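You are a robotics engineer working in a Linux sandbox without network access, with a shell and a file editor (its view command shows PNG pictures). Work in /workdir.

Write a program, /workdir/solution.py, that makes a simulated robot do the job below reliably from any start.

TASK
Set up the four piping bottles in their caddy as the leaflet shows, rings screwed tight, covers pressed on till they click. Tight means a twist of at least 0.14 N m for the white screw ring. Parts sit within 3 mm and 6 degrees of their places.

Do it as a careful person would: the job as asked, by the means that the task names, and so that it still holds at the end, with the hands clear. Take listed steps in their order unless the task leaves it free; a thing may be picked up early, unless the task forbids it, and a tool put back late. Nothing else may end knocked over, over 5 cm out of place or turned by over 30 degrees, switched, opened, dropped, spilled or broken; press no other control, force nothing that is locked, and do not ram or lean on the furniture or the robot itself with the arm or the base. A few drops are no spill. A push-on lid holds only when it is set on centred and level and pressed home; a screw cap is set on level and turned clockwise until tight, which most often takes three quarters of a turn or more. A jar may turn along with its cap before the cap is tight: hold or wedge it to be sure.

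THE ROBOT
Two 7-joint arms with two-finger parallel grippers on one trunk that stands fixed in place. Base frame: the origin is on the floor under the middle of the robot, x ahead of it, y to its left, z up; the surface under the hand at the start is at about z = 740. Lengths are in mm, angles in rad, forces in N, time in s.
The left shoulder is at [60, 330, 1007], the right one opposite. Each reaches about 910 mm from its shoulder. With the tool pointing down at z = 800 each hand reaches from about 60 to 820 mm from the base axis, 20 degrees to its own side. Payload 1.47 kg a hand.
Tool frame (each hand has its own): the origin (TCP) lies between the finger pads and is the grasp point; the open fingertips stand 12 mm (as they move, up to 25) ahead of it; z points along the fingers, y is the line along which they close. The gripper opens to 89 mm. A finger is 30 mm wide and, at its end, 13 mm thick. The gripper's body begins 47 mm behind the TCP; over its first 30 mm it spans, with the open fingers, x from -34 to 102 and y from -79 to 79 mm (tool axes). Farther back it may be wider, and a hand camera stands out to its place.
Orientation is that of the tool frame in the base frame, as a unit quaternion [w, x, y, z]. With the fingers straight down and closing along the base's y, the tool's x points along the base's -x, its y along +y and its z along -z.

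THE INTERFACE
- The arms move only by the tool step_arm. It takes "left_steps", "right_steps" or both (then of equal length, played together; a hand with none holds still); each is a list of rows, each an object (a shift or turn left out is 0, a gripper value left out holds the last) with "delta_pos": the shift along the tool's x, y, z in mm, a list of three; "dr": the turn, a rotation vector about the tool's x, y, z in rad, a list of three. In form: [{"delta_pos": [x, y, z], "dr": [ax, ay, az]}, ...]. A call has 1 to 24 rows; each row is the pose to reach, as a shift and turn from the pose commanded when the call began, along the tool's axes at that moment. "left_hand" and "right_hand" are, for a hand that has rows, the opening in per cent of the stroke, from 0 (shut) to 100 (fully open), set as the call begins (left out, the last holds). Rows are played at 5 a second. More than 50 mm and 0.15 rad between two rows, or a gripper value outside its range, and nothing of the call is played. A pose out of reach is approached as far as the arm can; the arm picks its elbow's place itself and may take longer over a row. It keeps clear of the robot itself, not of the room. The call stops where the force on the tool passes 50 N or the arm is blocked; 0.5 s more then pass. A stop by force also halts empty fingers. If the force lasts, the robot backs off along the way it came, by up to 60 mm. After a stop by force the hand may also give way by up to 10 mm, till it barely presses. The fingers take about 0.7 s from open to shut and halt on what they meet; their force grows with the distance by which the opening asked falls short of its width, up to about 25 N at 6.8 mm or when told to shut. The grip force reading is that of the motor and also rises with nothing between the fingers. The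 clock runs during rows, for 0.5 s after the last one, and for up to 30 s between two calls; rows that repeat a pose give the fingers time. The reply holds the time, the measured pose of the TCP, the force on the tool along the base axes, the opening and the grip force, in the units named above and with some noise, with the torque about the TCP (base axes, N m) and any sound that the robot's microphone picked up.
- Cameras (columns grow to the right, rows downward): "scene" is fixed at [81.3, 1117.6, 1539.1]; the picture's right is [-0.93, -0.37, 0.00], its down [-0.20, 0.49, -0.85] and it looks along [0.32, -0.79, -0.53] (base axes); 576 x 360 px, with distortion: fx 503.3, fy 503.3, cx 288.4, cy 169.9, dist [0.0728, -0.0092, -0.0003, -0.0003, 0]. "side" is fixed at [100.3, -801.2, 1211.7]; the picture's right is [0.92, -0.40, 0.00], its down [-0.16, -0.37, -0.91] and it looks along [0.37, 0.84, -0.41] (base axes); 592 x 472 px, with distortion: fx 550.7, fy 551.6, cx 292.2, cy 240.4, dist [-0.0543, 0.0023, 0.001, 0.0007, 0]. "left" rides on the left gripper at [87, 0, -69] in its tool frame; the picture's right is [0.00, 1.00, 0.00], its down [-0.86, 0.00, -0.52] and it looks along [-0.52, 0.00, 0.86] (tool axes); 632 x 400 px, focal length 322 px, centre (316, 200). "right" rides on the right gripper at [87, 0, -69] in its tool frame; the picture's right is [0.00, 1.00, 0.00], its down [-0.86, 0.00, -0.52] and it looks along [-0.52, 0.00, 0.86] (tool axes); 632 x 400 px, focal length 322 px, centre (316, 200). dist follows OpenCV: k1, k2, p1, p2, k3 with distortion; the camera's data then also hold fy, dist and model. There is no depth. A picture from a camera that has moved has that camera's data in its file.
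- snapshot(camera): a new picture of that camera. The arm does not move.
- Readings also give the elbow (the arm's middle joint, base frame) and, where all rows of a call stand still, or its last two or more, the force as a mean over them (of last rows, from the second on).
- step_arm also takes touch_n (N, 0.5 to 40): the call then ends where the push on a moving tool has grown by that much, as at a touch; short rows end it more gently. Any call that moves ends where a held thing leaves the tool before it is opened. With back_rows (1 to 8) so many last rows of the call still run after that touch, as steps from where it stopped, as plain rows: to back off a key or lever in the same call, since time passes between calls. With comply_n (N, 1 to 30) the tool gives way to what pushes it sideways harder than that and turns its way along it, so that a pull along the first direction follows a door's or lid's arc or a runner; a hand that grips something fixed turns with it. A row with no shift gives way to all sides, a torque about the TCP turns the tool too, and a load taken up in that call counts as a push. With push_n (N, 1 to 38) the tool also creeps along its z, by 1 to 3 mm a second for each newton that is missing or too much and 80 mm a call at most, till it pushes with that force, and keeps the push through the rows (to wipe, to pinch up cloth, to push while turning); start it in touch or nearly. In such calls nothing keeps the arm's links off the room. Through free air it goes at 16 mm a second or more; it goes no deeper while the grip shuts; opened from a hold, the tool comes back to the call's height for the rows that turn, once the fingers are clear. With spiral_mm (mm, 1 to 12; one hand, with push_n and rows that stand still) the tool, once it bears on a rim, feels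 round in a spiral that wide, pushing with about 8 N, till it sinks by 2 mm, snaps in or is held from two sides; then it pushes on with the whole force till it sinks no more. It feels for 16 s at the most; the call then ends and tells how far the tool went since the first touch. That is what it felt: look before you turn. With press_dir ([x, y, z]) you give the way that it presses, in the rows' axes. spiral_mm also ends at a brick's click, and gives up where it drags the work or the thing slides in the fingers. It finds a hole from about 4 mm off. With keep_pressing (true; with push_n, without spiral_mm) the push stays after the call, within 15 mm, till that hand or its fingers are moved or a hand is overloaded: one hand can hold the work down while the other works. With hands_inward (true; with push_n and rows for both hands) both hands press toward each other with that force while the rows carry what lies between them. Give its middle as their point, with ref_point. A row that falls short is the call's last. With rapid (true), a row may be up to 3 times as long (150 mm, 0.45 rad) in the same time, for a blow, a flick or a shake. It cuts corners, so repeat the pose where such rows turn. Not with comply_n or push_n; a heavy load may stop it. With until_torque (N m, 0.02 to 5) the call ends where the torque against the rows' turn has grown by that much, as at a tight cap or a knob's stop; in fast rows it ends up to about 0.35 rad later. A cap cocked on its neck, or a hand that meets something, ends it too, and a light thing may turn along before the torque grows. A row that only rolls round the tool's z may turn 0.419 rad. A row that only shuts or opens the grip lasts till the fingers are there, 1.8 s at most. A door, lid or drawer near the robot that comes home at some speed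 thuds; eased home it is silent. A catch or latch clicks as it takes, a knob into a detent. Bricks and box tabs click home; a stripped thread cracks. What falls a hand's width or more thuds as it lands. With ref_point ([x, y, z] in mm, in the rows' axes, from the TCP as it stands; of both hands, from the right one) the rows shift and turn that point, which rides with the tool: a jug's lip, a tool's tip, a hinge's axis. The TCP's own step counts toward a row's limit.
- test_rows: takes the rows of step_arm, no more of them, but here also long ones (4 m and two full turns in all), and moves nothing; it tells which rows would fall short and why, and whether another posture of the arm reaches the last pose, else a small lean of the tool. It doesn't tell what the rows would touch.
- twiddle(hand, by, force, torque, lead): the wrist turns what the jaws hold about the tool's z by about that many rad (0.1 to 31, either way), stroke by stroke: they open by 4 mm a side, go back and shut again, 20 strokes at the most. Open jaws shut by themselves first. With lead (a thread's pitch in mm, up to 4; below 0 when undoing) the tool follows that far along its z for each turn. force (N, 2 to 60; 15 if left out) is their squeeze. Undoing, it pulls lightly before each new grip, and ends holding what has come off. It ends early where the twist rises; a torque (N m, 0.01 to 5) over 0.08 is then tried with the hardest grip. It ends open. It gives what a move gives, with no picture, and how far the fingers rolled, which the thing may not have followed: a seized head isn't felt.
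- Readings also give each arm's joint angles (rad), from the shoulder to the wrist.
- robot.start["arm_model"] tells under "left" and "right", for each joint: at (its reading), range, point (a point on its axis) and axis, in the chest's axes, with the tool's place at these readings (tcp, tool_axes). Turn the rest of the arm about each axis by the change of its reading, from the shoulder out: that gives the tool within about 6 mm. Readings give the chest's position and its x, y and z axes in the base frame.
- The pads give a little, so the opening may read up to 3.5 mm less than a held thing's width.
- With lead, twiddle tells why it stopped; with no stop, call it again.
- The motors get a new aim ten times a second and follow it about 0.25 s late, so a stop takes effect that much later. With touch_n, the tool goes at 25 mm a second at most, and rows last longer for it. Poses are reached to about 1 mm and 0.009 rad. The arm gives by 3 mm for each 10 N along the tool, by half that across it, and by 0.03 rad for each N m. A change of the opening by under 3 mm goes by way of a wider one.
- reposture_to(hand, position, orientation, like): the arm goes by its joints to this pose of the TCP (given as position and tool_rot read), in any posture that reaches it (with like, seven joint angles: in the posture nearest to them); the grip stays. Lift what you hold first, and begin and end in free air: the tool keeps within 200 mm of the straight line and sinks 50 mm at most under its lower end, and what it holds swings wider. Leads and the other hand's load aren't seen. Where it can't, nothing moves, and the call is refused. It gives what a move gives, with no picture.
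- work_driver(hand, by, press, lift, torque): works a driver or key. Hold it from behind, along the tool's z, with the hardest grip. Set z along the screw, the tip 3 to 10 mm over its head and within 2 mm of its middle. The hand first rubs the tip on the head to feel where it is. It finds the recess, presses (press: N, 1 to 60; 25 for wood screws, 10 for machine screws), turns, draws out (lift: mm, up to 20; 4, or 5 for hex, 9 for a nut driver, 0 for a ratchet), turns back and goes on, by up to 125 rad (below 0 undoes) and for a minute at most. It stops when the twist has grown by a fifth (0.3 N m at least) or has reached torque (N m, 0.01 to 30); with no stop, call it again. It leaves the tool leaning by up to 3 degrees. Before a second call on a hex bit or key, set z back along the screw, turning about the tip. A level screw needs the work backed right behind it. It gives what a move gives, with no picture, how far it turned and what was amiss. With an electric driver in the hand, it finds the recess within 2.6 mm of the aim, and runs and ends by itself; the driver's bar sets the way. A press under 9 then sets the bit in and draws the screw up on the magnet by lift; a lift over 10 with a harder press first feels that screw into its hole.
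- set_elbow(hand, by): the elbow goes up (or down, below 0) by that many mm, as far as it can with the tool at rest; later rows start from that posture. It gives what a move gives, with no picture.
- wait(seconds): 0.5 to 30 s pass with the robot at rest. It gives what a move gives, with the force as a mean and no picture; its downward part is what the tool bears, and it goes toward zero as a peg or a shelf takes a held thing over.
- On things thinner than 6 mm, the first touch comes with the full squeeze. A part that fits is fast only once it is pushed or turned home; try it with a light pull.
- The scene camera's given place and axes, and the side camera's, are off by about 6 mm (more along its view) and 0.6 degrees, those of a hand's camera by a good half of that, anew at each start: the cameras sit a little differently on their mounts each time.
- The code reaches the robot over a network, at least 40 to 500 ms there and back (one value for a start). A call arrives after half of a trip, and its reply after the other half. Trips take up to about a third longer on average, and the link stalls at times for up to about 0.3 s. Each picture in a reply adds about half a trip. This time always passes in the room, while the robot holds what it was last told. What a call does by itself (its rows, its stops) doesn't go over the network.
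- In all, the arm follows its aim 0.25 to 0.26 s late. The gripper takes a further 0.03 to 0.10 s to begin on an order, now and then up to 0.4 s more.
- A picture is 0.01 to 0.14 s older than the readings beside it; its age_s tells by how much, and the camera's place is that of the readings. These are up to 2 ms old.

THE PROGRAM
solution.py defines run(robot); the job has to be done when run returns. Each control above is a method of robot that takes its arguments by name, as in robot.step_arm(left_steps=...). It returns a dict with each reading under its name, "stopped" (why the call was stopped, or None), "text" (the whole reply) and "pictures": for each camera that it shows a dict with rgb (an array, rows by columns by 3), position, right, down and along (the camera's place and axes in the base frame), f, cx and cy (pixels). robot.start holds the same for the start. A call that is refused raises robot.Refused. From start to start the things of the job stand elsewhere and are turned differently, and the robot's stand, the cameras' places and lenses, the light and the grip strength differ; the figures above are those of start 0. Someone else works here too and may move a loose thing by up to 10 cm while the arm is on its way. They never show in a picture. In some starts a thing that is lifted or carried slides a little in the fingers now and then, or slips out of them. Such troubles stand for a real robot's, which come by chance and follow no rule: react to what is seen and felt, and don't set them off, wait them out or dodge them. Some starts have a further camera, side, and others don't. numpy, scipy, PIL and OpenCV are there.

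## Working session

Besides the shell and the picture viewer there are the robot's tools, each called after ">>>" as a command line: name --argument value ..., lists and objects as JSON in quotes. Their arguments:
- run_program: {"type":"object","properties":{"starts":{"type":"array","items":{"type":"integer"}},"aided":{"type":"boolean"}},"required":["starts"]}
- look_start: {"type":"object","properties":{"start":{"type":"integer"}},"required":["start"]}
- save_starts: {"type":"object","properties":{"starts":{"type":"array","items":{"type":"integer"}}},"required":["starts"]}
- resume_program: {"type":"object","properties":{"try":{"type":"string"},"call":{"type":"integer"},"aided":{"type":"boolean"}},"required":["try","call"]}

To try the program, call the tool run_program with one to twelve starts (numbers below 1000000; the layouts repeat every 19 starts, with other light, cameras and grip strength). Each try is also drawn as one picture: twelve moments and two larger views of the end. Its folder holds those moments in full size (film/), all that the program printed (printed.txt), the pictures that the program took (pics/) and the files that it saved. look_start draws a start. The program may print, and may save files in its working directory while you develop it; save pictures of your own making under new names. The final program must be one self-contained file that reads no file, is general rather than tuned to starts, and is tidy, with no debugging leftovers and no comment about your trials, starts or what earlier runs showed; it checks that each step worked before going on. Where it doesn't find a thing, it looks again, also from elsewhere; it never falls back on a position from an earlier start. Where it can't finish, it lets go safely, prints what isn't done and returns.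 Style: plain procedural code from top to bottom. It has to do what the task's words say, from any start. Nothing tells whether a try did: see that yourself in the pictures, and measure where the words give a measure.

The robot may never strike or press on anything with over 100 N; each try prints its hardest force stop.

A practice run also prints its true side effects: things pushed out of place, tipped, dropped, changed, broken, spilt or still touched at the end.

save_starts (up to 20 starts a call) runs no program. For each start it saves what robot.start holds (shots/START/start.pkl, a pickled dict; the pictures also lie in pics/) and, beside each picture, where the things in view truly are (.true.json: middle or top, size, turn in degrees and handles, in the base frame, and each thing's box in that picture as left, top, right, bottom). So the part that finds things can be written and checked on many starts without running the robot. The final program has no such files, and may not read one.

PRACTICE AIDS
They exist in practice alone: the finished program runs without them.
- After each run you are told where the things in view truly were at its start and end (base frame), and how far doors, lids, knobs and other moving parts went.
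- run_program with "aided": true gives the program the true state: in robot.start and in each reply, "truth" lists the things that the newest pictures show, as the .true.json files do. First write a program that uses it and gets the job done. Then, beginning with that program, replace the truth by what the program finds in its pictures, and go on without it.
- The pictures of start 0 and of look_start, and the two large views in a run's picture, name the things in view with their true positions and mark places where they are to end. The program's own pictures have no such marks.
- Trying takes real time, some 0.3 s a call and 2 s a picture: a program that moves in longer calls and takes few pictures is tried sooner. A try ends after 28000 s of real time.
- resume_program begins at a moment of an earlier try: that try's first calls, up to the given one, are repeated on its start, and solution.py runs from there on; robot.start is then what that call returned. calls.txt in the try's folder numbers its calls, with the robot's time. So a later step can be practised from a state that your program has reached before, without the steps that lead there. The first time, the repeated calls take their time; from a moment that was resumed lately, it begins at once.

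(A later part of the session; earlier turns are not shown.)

>>> run_program --starts '[107,108,109,110,111,112,113,114,116,118]'

```text
start 107: the program ran to its end; ended at 2766 s after 1153 calls; force stops 0; side effects: pp ring2 on the floor; picture: runs/030_start107/film.png
truly, at the start (base frame, mm): bottle caddy middle [400.0, 75.0, 761.0], turned -90.0 degrees; toffee bottle middle [657.0, 283.0, 798.0], turned 68.0 degrees; steel star nozzle middle [661.0, 109.0, 756.0], turned 58.0 degrees; chocolate bottle middle [504.0, 312.0, 798.0], turned -51.0 degrees; steel star nozzle middle [764.0, -242.0, 756.0], turned -66.0 degrees; raspberry bottle middle [537.0, 136.0, 798.0], turned 64.0 degrees; steel star nozzle middle [532.0, -99.0, 748.0], turned 6.0 degrees; pistachio bottle middle [569.0, 218.0, 798.0], turned -158.0 degrees; steel star nozzle middle [473.0, 92.0, 756.0], turned -18.0 degrees; white screw ring middle [379.0, -278.0, 753.0], turned 22.0 degrees; orange tip cover middle [585.0, -76.0, 757.0], turned -127.0 degrees; white screw ring middle [504.0, 1.0, 749.0], turned -12.0 degrees; brown tip cover middle [430.0, -171.0, 761.0], turned 30.0 degrees; white screw ring middle [325.0, 1.0, 749.0], turned 42.0 degrees; pink tip cover middle [475.0, -379.0, 757.0], turned -120.0 degrees; white screw ring middle [479.0, -68.0, 749.0], turned 21.0 degrees
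truly, at the end (base frame, mm): bottle caddy middle [400.0, 75.0, 761.0], turned -90.0 degrees; toffee bottle middle [400.0, 188.0, 806.0], turned 180.0 degrees; steel star nozzle middle [400.0, 188.0, 870.0], turned 71.0 degrees; chocolate bottle middle [400.0, 113.0, 806.0], turned 0.0 degrees; steel star nozzle middle [400.0, -38.0, 870.0], turned -76.0 degrees; raspberry bottle middle [400.0, 37.0, 806.0], turned 91.0 degrees; steel star nozzle middle [400.0, 37.0, 870.0], turned -36.0 degrees; pistachio bottle middle [400.0, -38.0, 806.0], turned -90.0 degrees; steel star nozzle middle [400.0, 113.0, 870.0], turned -166.0 degrees; white screw ring middle [400.0, 37.0, 849.0], turned -150.0 degrees; orange tip cover middle [585.0, -76.0, 757.0], turned -127.0 degrees; white screw ring middle [400.0, 188.0, 849.0], turned -83.0 degrees; brown tip cover middle [430.0, -171.0, 761.0], turned 30.0 degrees; white screw ring middle [547.0, 316.0, 17.0], turned 167.0 degrees; pink tip cover middle [475.0, -379.0, 757.0], turned -120.0 degrees; white screw ring middle [400.0, 113.0, 849.0], turned 41.0 degrees
Not in place or not fast: pistachio ring, toffee cover, chocolate cover, raspberry cover, pistachio cover.

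start 108: the program ran to its end; ended at 2906 s after 1344 calls; force stops 0; side effects: none; picture: runs/030_start108/film.png
truly, at the start (base frame, mm): bottle caddy middle [423.0, 93.0, 761.0], turned -86.0 degrees; toffee bottle middle [646.0, 138.0, 798.0], turned 93.0 degrees; steel star nozzle middle [588.0, -21.0, 748.0], turned -6.0 degrees; chocolate bottle middle [577.0, 126.0, 798.0], turned 156.0 degrees; steel star nozzle middle [695.0, 4.0, 756.0], turned -166.0 degrees; raspberry bottle middle [536.0, 20.0, 798.0], turned 80.0 degrees; steel star nozzle middle [677.0, 54.0, 756.0], turned -176.0 degrees; pistachio bottle middle [498.0, 453.0, 798.0], turned 87.0 degrees; steel star nozzle middle [627.0, -20.0, 756.0], turned -79.0 degrees; white screw ring middle [491.0, -363.0, 749.0], turned 178.0 degrees; orange tip cover middle [427.0, -371.0, 757.0], turned -170.0 degrees; white screw ring middle [709.0, -171.0, 749.0], turned -99.0 degrees; brown tip cover middle [380.0, -121.0, 757.0], turned 15.0 degrees; white screw ring middle [711.0, -284.0, 749.0], turned -177.0 degrees; pink tip cover middle [383.0, -246.0, 757.0], turned 44.0 degrees; white screw ring middle [514.0, -45.0, 749.0], turned 89.0 degrees
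truly, at the end (base frame, mm): bottle caddy middle [423.0, 93.0, 761.0], turned -86.0 degrees; toffee bottle middle [415.0, 205.0, 806.0], turned 96.0 degrees; steel star nozzle middle [426.0, 56.0, 870.0], turned -115.0 degrees; chocolate bottle middle [420.0, 131.0, 806.0], turned -175.0 degrees; steel star nozzle middle [415.0, 205.0, 870.0], turned -174.0 degrees; raspberry bottle middle [426.0, 56.0, 806.0], turned -176.0 degrees; pistachio bottle middle [433.0, -20.0, 806.0], turned 94.0 degrees; steel star nozzle middle [420.0, 131.0, 870.0], turned -44.0 degrees; white screw ring middle [426.0, 56.0, 849.0], turned 22.0 degrees; orange tip cover middle [427.0, -371.0, 757.0], turned -170.0 degrees; white screw ring middle [415.0, 205.0, 849.0], turned 32.0 degrees; brown tip cover middle [380.0, -121.0, 757.0], turned 15.0 degrees; white screw ring middle [420.0, 131.0, 849.0], turned 89.0 degrees; pink tip cover middle [383.0, -246.0, 757.0], turned 44.0 degrees; white screw ring middle [490.0, -3.0, 757.0], turned -66.0 degrees; green tip cover middle [612.0, -309.0, 761.0], turned -153.0 degrees
Not in place or not fast: pistachio ring, toffee cover, chocolate cover, raspberry cover, pistachio cover.

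start 109: the program crashed; ended at 3096 s after 1407 calls; force stops 0; side effects: pp cover0 is still touched; picture: runs/030_start109/film.png
truly, at the start (base frame, mm): bottle caddy middle [271.0, 96.0, 761.0], turned -92.0 degrees; toffee bottle middle [547.0, 225.0, 798.0], turned 102.0 degrees; steel star nozzle middle [393.0, -41.0, 756.0], turned 176.0 degrees; chocolate bottle middle [423.0, 256.0, 798.0], turned 52.0 degrees; steel star nozzle middle [572.0, -324.0, 756.0], turned -103.0 degrees; raspberry bottle middle [346.0, 410.0, 798.0], turned -76.0 degrees; steel star nozzle middle [452.0, -364.0, 753.0], turned -11.0 degrees; pistachio bottle middle [558.0, 305.0, 798.0], turned -79.0 degrees; steel star nozzle middle [420.0, -316.0, 760.0], turned 169.0 degrees; white screw ring middle [342.0, -97.0, 749.0], turned 149.0 degrees; orange tip cover middle [240.0, -421.0, 757.0], turned -70.0 degrees; white screw ring middle [204.0, -228.0, 749.0], turned 122.0 degrees; brown tip cover middle [296.0, -444.0, 757.0], turned 48.0 degrees; white screw ring middle [464.0, 54.0, 749.0], turned 40.0 degrees; pink tip cover middle [492.0, -6.0, 757.0], turned -8.0 degrees; white screw ring middle [247.0, -143.0, 749.0], turned 96.0 degrees
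truly, at the end (base frame, mm): bottle caddy middle [271.0, 96.0, 761.0], turned -92.0 degrees; toffee bottle middle [275.0, 208.0, 806.0], turned -2.0 degrees; steel star nozzle middle [269.0, 59.0, 870.0], turned -173.0 degrees; chocolate bottle middle [272.0, 133.0, 806.0], turned 87.0 degrees; steel star nozzle middle [272.0, 133.0, 870.0], turned 75.0 degrees; raspberry bottle middle [269.0, 59.0, 806.0], turned -91.0 degrees; steel star nozzle middle [267.0, -17.0, 870.0], turned 20.0 degrees; pistachio bottle middle [266.0, -16.0, 806.0], turned 179.0 degrees; steel star nozzle middle [276.0, 208.0, 870.0], turned -127.0 degrees; white screw ring middle [272.0, 133.0, 849.0], turned -171.0 degrees; orange tip cover middle [124.0, -227.0, 752.0], turned -116.0 degrees; white screw ring middle [266.0, -16.0, 849.0], turned -115.0 degrees; brown tip cover middle [272.0, 133.0, 875.0], turned 134.0 degrees; white screw ring middle [275.0, 208.0, 849.0], turned -136.0 degrees; pink tip cover middle [269.0, 59.0, 875.0], turned 19.0 degrees; white screw ring middle [269.0, 59.0, 849.0], turned -91.0 degrees
Traceback (most recent call last):
  File "solution.py", line 1712, in run
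    (_MAIN or _run)(robot)
    ~~~~~~~~~~~~~~~^^^^^^^
  File "solution.py", line 1645, in run
    do_job(robot)
    ~~~~~~^^^^^^^
  File "solution.py", line 1636, in do_job
    set_up(robot, kind, flavour)
    ~~~~~~^^^^^^^^^^^^^^^^^^^^^^
  File "solution.py", line 1520, in set_up
    mark(kind, flavour)
    ~~~~^^^^^^^^^^^^^^^
  File "solution.py", line 1691, in mark
    mark('end'); raise SystemError('watchdog')
                 ^^^^^^^^^^^^^^^^^^^^^^^^^^^^^
SystemError: watchdog

start 110: the program ran to its end; ended at 2322 s after 1263 calls; force stops 0; side effects: none; picture: runs/030_start110/film.png
truly, at the start (base frame, mm): bottle caddy middle [469.0, 65.0, 761.0], turned 78.0 degrees; toffee bottle middle [591.0, 69.0, 798.0], turned 151.0 degrees; steel star nozzle middle [588.0, -174.0, 756.0], turned -153.0 degrees; chocolate bottle middle [675.0, 51.0, 798.0], turned 66.0 degrees; steel star nozzle middle [385.0, -131.0, 756.0], turned -129.0 degrees; raspberry bottle middle [659.0, 169.0, 798.0], turned -83.0 degrees; steel star nozzle middle [495.0, -149.0, 756.0], turned -45.0 degrees; pistachio bottle middle [494.0, 296.0, 798.0], turned -78.0 degrees; steel star nozzle middle [797.0, -217.0, 756.0], turned 11.0 degrees; white screw ring middle [621.0, -64.0, 749.0], turned 33.0 degrees; orange tip cover middle [639.0, -485.0, 757.0], turned 146.0 degrees; white screw ring middle [380.0, -453.0, 749.0], turned -23.0 degrees; brown tip cover middle [493.0, -480.0, 757.0], turned 53.0 degrees; white screw ring middle [351.0, -229.0, 749.0], turned -9.0 degrees; pink tip cover middle [464.0, -314.0, 761.0], turned -177.0 degrees; white screw ring middle [712.0, -125.0, 749.0], turned -172.0 degrees
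truly, at the end (base frame, mm): bottle caddy middle [469.0, 65.0, 761.0], turned 78.0 degrees; toffee bottle middle [445.0, -45.0, 806.0], turned 168.0 degrees; steel star nozzle middle [477.0, 102.0, 870.0], turned -119.0 degrees; chocolate bottle middle [461.0, 28.0, 806.0], turned -12.0 degrees; steel star nozzle middle [408.0, -58.0, 798.0], turned -121.0 degrees; raspberry bottle middle [477.0, 102.0, 806.0], turned -13.0 degrees; steel star nozzle middle [494.0, 175.0, 870.0], turned -72.0 degrees; pistachio bottle middle [493.0, 175.0, 806.0], turned -12.0 degrees; steel star nozzle middle [462.0, 28.0, 870.0], turned 13.0 degrees; white screw ring middle [621.0, -64.0, 749.0], turned 33.0 degrees; orange tip cover middle [639.0, -485.0, 757.0], turned 146.0 degrees; white screw ring middle [380.0, -453.0, 749.0], turned -23.0 degrees; brown tip cover middle [493.0, -480.0, 757.0], turned 53.0 degrees; white screw ring middle [351.0, -229.0, 749.0], turned -9.0 degrees; pink tip cover middle [464.0, -314.0, 761.0], turned -177.0 degrees; white screw ring middle [712.0, -125.0, 749.0], turned -172.0 degrees
Not in place or not fast: toffee nozzle, toffee ring, chocolate ring, raspberry ring, pistachio ring, toffee cover, chocolate cover, raspberry cover, pistachio cover.

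start 111: the program ran to its end; ended at 2925 s after 1256 calls; force stops 0; side effects: none; picture: runs/030_start111/film.png
truly, at the start (base frame, mm): bottle caddy middle [345.0, 18.0, 761.0], turned -94.0 degrees; toffee bottle middle [482.0, -66.0, 798.0], turned -83.0 degrees; steel star nozzle middle [493.0, -438.0, 756.0], turned -89.0 degrees; chocolate bottle middle [642.0, 261.0, 798.0], turned -32.0 degrees; steel star nozzle middle [284.0, -371.0, 756.0], turned 42.0 degrees; raspberry bottle middle [584.0, 375.0, 798.0], turned -111.0 degrees; steel star nozzle middle [332.0, -446.0, 756.0], turned -116.0 degrees; pistachio bottle middle [297.0, 279.0, 798.0], turned 98.0 degrees; steel star nozzle middle [257.0, -261.0, 756.0], turned -79.0 degrees; white screw ring middle [470.0, -209.0, 753.0], turned 1.0 degrees; orange tip cover middle [265.0, -195.0, 757.0], turned -14.0 degrees; white screw ring middle [472.0, -130.0, 749.0], turned -133.0 degrees; brown tip cover middle [499.0, 36.0, 757.0], turned 174.0 degrees; white screw ring middle [623.0, 63.0, 749.0], turned -65.0 degrees; pink tip cover middle [698.0, -286.0, 757.0], turned 64.0 degrees; white screw ring middle [623.0, -243.0, 749.0], turned 107.0 degrees
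truly, at the end (base frame, mm): bottle caddy middle [345.0, 18.0, 761.0], turned -94.0 degrees; toffee bottle middle [353.0, 130.0, 806.0], turned -4.0 degrees; steel star nozzle middle [353.0, 129.0, 870.0], turned -5.0 degrees; chocolate bottle middle [347.0, 55.0, 806.0], turned -4.0 degrees; steel star nozzle middle [336.0, -94.0, 870.0], turned 163.0 degrees; raspberry bottle middle [342.0, -20.0, 806.0], turned -94.0 degrees; steel star nozzle middle [347.0, 55.0, 870.0], turned -38.0 degrees; pistachio bottle middle [336.0, -94.0, 806.0], turned -3.0 degrees; steel star nozzle middle [342.0, -19.0, 870.0], turned 55.0 degrees; white screw ring middle [347.0, 55.0, 849.0], turned -158.0 degrees; orange tip cover middle [353.0, 130.0, 875.0], turned -32.0 degrees; white screw ring middle [353.0, 130.0, 849.0], turned 103.0 degrees; brown tip cover middle [347.0, 55.0, 875.0], turned -175.0 degrees; white screw ring middle [336.0, -94.0, 849.0], turned -18.0 degrees; pink tip cover middle [342.0, -20.0, 875.0], turned 117.0 degrees; white screw ring middle [342.0, -20.0, 849.0], turned 63.0 degrees
All four bottles are set up.

start 112: the program ran to its end; ended at 2249 s after 816 calls; force stops 0; side effects: none; picture: runs/030_start112/film.png
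truly, at the start (base frame, mm): bottle caddy middle [542.0, -35.0, 761.0], turned -89.0 degrees; toffee bottle middle [656.0, 117.0, 798.0], turned 30.0 degrees; steel star nozzle middle [557.0, -312.0, 760.0], turned -136.0 degrees; chocolate bottle middle [594.0, 228.0, 798.0], turned -163.0 degrees; steel star nozzle middle [630.0, -266.0, 760.0], turned -172.0 degrees; raspberry bottle middle [515.0, 356.0, 798.0], turned 138.0 degrees; steel star nozzle middle [492.0, -398.0, 760.0], turned 112.0 degrees; pistachio bottle middle [774.0, 107.0, 798.0], turned -155.0 degrees; steel star nozzle middle [462.0, -166.0, 756.0], turned -65.0 degrees; white screw ring middle [633.0, -371.0, 753.0], turned -143.0 degrees; orange tip cover middle [465.0, -68.0, 757.0], turned -54.0 degrees; white screw ring middle [550.0, -391.0, 753.0], turned -57.0 degrees; brown tip cover middle [503.0, -272.0, 761.0], turned -69.0 degrees; white screw ring middle [607.0, -483.0, 749.0], turned 136.0 degrees; pink tip cover middle [828.0, -453.0, 757.0], turned -57.0 degrees; white screw ring middle [745.0, -96.0, 749.0], turned 137.0 degrees
truly, at the end (base frame, mm): bottle caddy middle [542.0, -35.0, 761.0], turned -89.0 degrees; toffee bottle middle [540.0, 77.0, 806.0], turned 2.0 degrees; steel star nozzle middle [543.0, -72.0, 870.0], turned -132.0 degrees; chocolate bottle middle [542.0, 2.0, 806.0], turned -86.0 degrees; steel star nozzle middle [540.0, 77.0, 870.0], turned -112.0 degrees; raspberry bottle middle [543.0, -72.0, 806.0], turned -178.0 degrees; steel star nozzle middle [546.0, -147.0, 870.0], turned -140.0 degrees; pistachio bottle middle [545.0, -147.0, 806.0], turned -177.0 degrees; steel star nozzle middle [542.0, 2.0, 870.0], turned -78.0 degrees;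 white screw ring middle [542.0, 2.0, 849.0], turned 2.0 degrees; orange tip cover middle [540.0, 77.0, 875.0], turned -17.0 degrees; white screw ring middle [543.0, -72.0, 849.0], turned 175.0 degrees; brown tip cover middle [542.0, 2.0, 875.0], turned -27.0 degrees; white screw ring middle [545.0, -147.0, 849.0], turned -80.0 degrees; pink tip cover middle [543.0, -72.0, 875.0], turned -11.0 degrees; white screw ring middle [540.0, 77.0, 849.0], turned -35.0 degrees
All four bottles are set up.

start 113: the program ran to its end; ended at 2649 s after 1119 calls; force stops 0; side effects: none; picture: runs/030_start113/film.png
truly, at the start (base frame, mm): bottle caddy middle [272.0, 15.0, 761.0], turned 91.0 degrees; toffee bottle middle [392.0, 271.0, 798.0], turned -77.0 degrees; steel star nozzle middle [419.0, -12.0, 756.0], turned -5.0 degrees; chocolate bottle middle [503.0, 304.0, 798.0], turned -71.0 degrees; steel star nozzle middle [346.0, -212.0, 748.0], turned -177.0 degrees; raspberry bottle middle [434.0, 74.0, 798.0], turned -150.0 degrees; steel star nozzle middle [540.0, 125.0, 756.0], turned -112.0 degrees; pistachio bottle middle [304.0, 277.0, 798.0], turned -81.0 degrees; steel star nozzle middle [228.0, -381.0, 756.0], turned -9.0 degrees; white screw ring middle [591.0, -104.0, 749.0], turned -45.0 degrees; orange tip cover middle [596.0, -398.0, 757.0], turned -172.0 degrees; white screw ring middle [597.0, -267.0, 749.0], turned 174.0 degrees; brown tip cover middle [225.0, -185.0, 757.0], turned -90.0 degrees; white screw ring middle [253.0, -480.0, 749.0], turned 61.0 degrees; pink tip cover middle [533.0, -114.0, 757.0], turned 8.0 degrees; white screw ring middle [446.0, -115.0, 749.0], turned -152.0 degrees
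truly, at the end (base frame, mm): bottle caddy middle [272.0, 15.0, 761.0], turned 91.0 degrees; toffee bottle middle [274.0, -97.0, 806.0], turned 3.0 degrees; steel star nozzle middle [270.0, 128.0, 870.0], turned 38.0 degrees; chocolate bottle middle [273.0, -22.0, 806.0], turned -89.0 degrees; steel star nozzle middle [273.0, -97.0, 870.0], turned -62.0 degrees; raspberry bottle middle [271.0, 53.0, 806.0], turned -89.0 degrees; steel star nozzle middle [273.0, -22.0, 870.0], turned 130.0 degrees; pistachio bottle middle [270.0, 128.0, 806.0], turned -179.0 degrees; steel star nozzle middle [271.0, 53.0, 870.0], turned 167.0 degrees; white screw ring middle [270.0, 128.0, 849.0], turned 129.0 degrees; orange tip cover middle [274.0, -97.0, 875.0], turned -111.0 degrees; white screw ring middle [273.0, -22.0, 849.0], turned -15.0 degrees; brown tip cover middle [273.0, -22.0, 875.0], turned -179.0 degrees; white screw ring middle [274.0, -97.0, 849.0], turned -122.0 degrees; pink tip cover middle [271.0, 53.0, 875.0], turned 77.0 degrees; white screw ring middle [271.0, 53.0, 849.0], turned 10.0 degrees
All four bottles are set up.

start 114: the program ran to its end; ended at 2534 s after 1106 calls; force stops 0; side effects: none; picture: runs/030_start114/film.png
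truly, at the start (base frame, mm): bottle caddy middle [404.0, 111.0, 761.0], turned 89.0 degrees; toffee bottle middle [638.0, -55.0, 798.0], turned -138.0 degrees; steel star nozzle middle [665.0, -273.0, 748.0], turned -171.0 degrees; chocolate bottle middle [418.0, 433.0, 798.0], turned -113.0 degrees; steel star nozzle middle [438.0, -309.0, 760.0], turned 25.0 degrees; raspberry bottle middle [642.0, 140.0, 798.0], turned 156.0 degrees; steel star nozzle middle [325.0, -17.0, 756.0], turned 9.0 degrees; pistachio bottle middle [350.0, 327.0, 798.0], turned 94.0 degrees; steel star nozzle middle [567.0, 22.0, 756.0], turned 61.0 degrees; white screw ring middle [362.0, -95.0, 749.0], turned 80.0 degrees; orange tip cover middle [439.0, -90.0, 757.0], turned -10.0 degrees; white screw ring middle [486.0, -18.0, 749.0], turned -172.0 degrees; brown tip cover middle [665.0, -188.0, 757.0], turned -26.0 degrees; white screw ring middle [447.0, -377.0, 749.0], turned -179.0 degrees; pink tip cover middle [592.0, -378.0, 757.0], turned -92.0 degrees; white screw ring middle [569.0, -77.0, 749.0], turned -115.0 degrees
truly, at the end (base frame, mm): bottle caddy middle [404.0, 111.0, 761.0], turned 89.0 degrees; toffee bottle middle [401.0, -2.0, 806.0], turned 179.0 degrees; steel star nozzle middle [401.0, -3.0, 870.0], turned -161.0 degrees; chocolate bottle middle [403.0, 73.0, 806.0], turned 180.0 degrees; steel star nozzle middle [403.0, 73.0, 870.0], turned 76.0 degrees; raspberry bottle middle [405.0, 148.0, 806.0], turned 179.0 degrees; steel star nozzle middle [405.0, 148.0, 870.0], turned 36.0 degrees; pistachio bottle middle [406.0, 223.0, 806.0], turned -180.0 degrees; steel star nozzle middle [407.0, 223.0, 870.0], turned -60.0 degrees; white screw ring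 middle [403.0, 73.0, 849.0], turned -153.0 degrees; orange tip cover middle [401.0, -2.0, 875.0], turned -72.0 degrees; white screw ring middle [406.0, 223.0, 849.0], turned 35.0 degrees; brown tip cover middle [403.0, 73.0, 875.0], turned -16.0 degrees; white screw ring middle [401.0, -2.0, 849.0], turned -9.0 degrees; pink tip cover middle [405.0, 148.0, 875.0], turned 66.0 degrees; white screw ring middle [405.0, 148.0, 849.0], turned 23.0 degrees
All four bottles are set up.

start 116: the program ran to its end; ended at 2360 s after 960 calls; force stops 0; side effects: none; picture: runs/030_start116/film.png
truly, at the start (base frame, mm): bottle caddy middle [449.0, -35.0, 761.0], turned -87.0 degrees; toffee bottle middle [547.0, -105.0, 798.0], turned 131.0 degrees; steel star nozzle middle [530.0, -328.0, 760.0], turned -156.0 degrees; chocolate bottle middle [595.0, 136.0, 798.0], turned 115.0 degrees; steel star nozzle middle [363.0, -140.0, 756.0], turned 127.0 degrees; raspberry bottle middle [630.0, 10.0, 798.0], turned 95.0 degrees; steel star nozzle middle [690.0, -65.0, 756.0], turned -153.0 degrees; pistachio bottle middle [545.0, 63.0, 798.0], turned 3.0 degrees; steel star nozzle middle [512.0, -245.0, 760.0], turned 121.0 degrees; white screw ring middle [441.0, -291.0, 753.0], turned -64.0 degrees; orange tip cover middle [632.0, -111.0, 757.0], turned -97.0 degrees; white screw ring middle [738.0, -400.0, 749.0], turned -125.0 degrees; brown tip cover middle [633.0, -60.0, 757.0], turned 97.0 degrees; white screw ring middle [521.0, -491.0, 749.0], turned -101.0 degrees; pink tip cover middle [667.0, -186.0, 757.0], turned 77.0 degrees; white screw ring middle [496.0, -403.0, 753.0], turned -94.0 degrees
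truly, at the end (base frame, mm): bottle caddy middle [449.0, -35.0, 761.0], turned -87.0 degrees; toffee bottle middle [443.0, 77.0, 806.0], turned -86.0 degrees; steel star nozzle middle [452.0, -74.0, 870.0], turned -131.0 degrees; chocolate bottle middle [447.0, 2.0, 806.0], turned -178.0 degrees; steel star nozzle middle [443.0, 77.0, 870.0], turned 159.0 degrees; raspberry bottle middle [452.0, -73.0, 806.0], turned -177.0 degrees; steel star nozzle middle [455.0, -147.0, 870.0], turned 58.0 degrees; pistachio bottle middle [456.0, -148.0, 806.0], turned -87.0 degrees; steel star nozzle middle [447.0, 2.0, 870.0], turned 106.0 degrees; white screw ring middle [443.0, 77.0, 849.0], turned 114.0 degrees; orange tip cover middle [443.0, 77.0, 875.0], turned -111.0 degrees; white screw ring middle [447.0, 2.0, 849.0], turned 37.0 degrees; brown tip cover middle [447.0, 2.0, 875.0], turned 101.0 degrees; white screw ring middle [456.0, -148.0, 849.0], turned 104.0 degrees; pink tip cover middle [452.0, -73.0, 875.0], turned 138.0 degrees; white screw ring middle [452.0, -73.0, 849.0], turned 76.0 degrees
All four bottles are set up.

start 118: the program ran to its end; ended at 2308 s after 999 calls; force stops 0; side effects: none; picture: runs/030_start118/film.png
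truly, at the start (base frame, mm): bottle caddy middle [494.0, 98.0, 761.0], turned -68.0 degrees; toffee bottle middle [570.0, 294.0, 798.0], turned 11.0 degrees; steel star nozzle middle [514.0, -165.0, 756.0], turned -165.0 degrees; chocolate bottle middle [676.0, 278.0, 798.0], turned -26.0 degrees; steel star nozzle middle [561.0, -385.0, 760.0], turned 110.0 degrees; raspberry bottle middle [667.0, 118.0, 798.0], turned 97.0 degrees; steel star nozzle middle [628.0, -102.0, 756.0], turned 81.0 degrees; pistachio bottle middle [736.0, 72.0, 798.0], turned -64.0 degrees; steel star nozzle middle [662.0, -57.0, 756.0], turned -106.0 degrees; white screw ring middle [489.0, -262.0, 753.0], turned -134.0 degrees; orange tip cover middle [515.0, -102.0, 757.0], turned 69.0 degrees; white screw ring middle [727.0, -118.0, 749.0], turned 88.0 degrees; brown tip cover middle [447.0, -143.0, 757.0], turned 115.0 degrees; white screw ring middle [510.0, -486.0, 749.0], turned 155.0 degrees; pink tip cover middle [816.0, -365.0, 757.0], turned 160.0 degrees; white screw ring middle [621.0, -318.0, 753.0], turned 55.0 degrees
truly, at the end (base frame, mm): bottle caddy middle [494.0, 98.0, 761.0], turned -68.0 degrees; toffee bottle middle [451.0, 202.0, 806.0], turned -67.0 degrees; steel star nozzle middle [537.0, -6.0, 870.0], turned -123.0 degrees; chocolate bottle middle [479.0, 133.0, 806.0], turned 22.0 degrees; steel star nozzle middle [508.0, 63.0, 870.0], turned -168.0 degrees; raspberry bottle middle [508.0, 63.0, 806.0], turned 24.0 degrees; steel star nozzle middle [479.0, 133.0, 870.0], turned 165.0 degrees; pistachio bottle middle [537.0, -6.0, 806.0], turned 24.0 degrees; steel star nozzle middle [451.0, 202.0, 870.0], turned 8.0 degrees; white screw ring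 middle [451.0, 202.0, 849.0], turned 180.0 degrees; orange tip cover middle [451.0, 202.0, 875.0], turned 49.0 degrees; white screw ring middle [537.0, -6.0, 849.0], turned -103.0 degrees; brown tip cover middle [479.0, 133.0, 875.0], turned 128.0 degrees; white screw ring middle [508.0, 63.0, 849.0], turned -5.0 degrees; pink tip cover middle [508.0, 63.0, 875.0], turned -122.0 degrees; white screw ring middle [479.0, 133.0, 849.0], turned -143.0 degrees
All four bottles are set up.
```

```bash
cd /workdir; ls; ls runs | tail -30; wc -l src/*.py; cat dev/build.py
```

```text
dev
pics
runs
shots
solution.py
src
src_bak_021
src_bak_023
start0
023_start90
023_start94
024_start94
025_start100
025_start101
025_start102
025_start103
025_start104
025_start105
025_start106
025_start95
025_start96
025_start97
025_start98
025_start99
026_start96
027_start96
028_start96
029_start0
029_start94
030_start107
030_start108
030_start109
030_start110
030_start111
030_start112
030_start113
030_start114
030_start116
030_start118
  140 src/a_head.py
  282 src/b_models.py
  166 src/c_search.py
  209 src/d_motion.py
  214 src/e_finding.py
  219 src/f_planning.py
  366 src/g_handling.py
   56 src/h_run.py
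 1652 total
"""build.py dev [runs/NNN_startS CALL] [main.py]  |  build.py final"""
import sys,glob,re,base64,zlib
src=''.join(open(f).read() for f in sorted(glob.glob('/workdir/src/[a-y]_*.py')))
a=sys.argv[1:]
if a[0]=='final':
    src=''.join(l for l in src.splitlines(True) if not re.match(r'\s+(log|keep|mark)\(',l))
else:
    src+=open('/workdir/dev/wrap.py').read()
    st,call=None,0
    if len(a)>2:
        call=int(a[2]); st=base64.b64encode(zlib.compress(open('/workdir/runs/%s/w%04d.pk'%(a[1],call),'rb').read())).decode()
    src+='_STATE, _CALL = %r, %d\n'%(st,call)
    if a[-1].endswith('.py'): src+=open(a[-1]).read()
open('/workdir/solution.py','w').write(src); compile(src,'solution.py','exec'); print(len(src.splitlines()),'lines')
```

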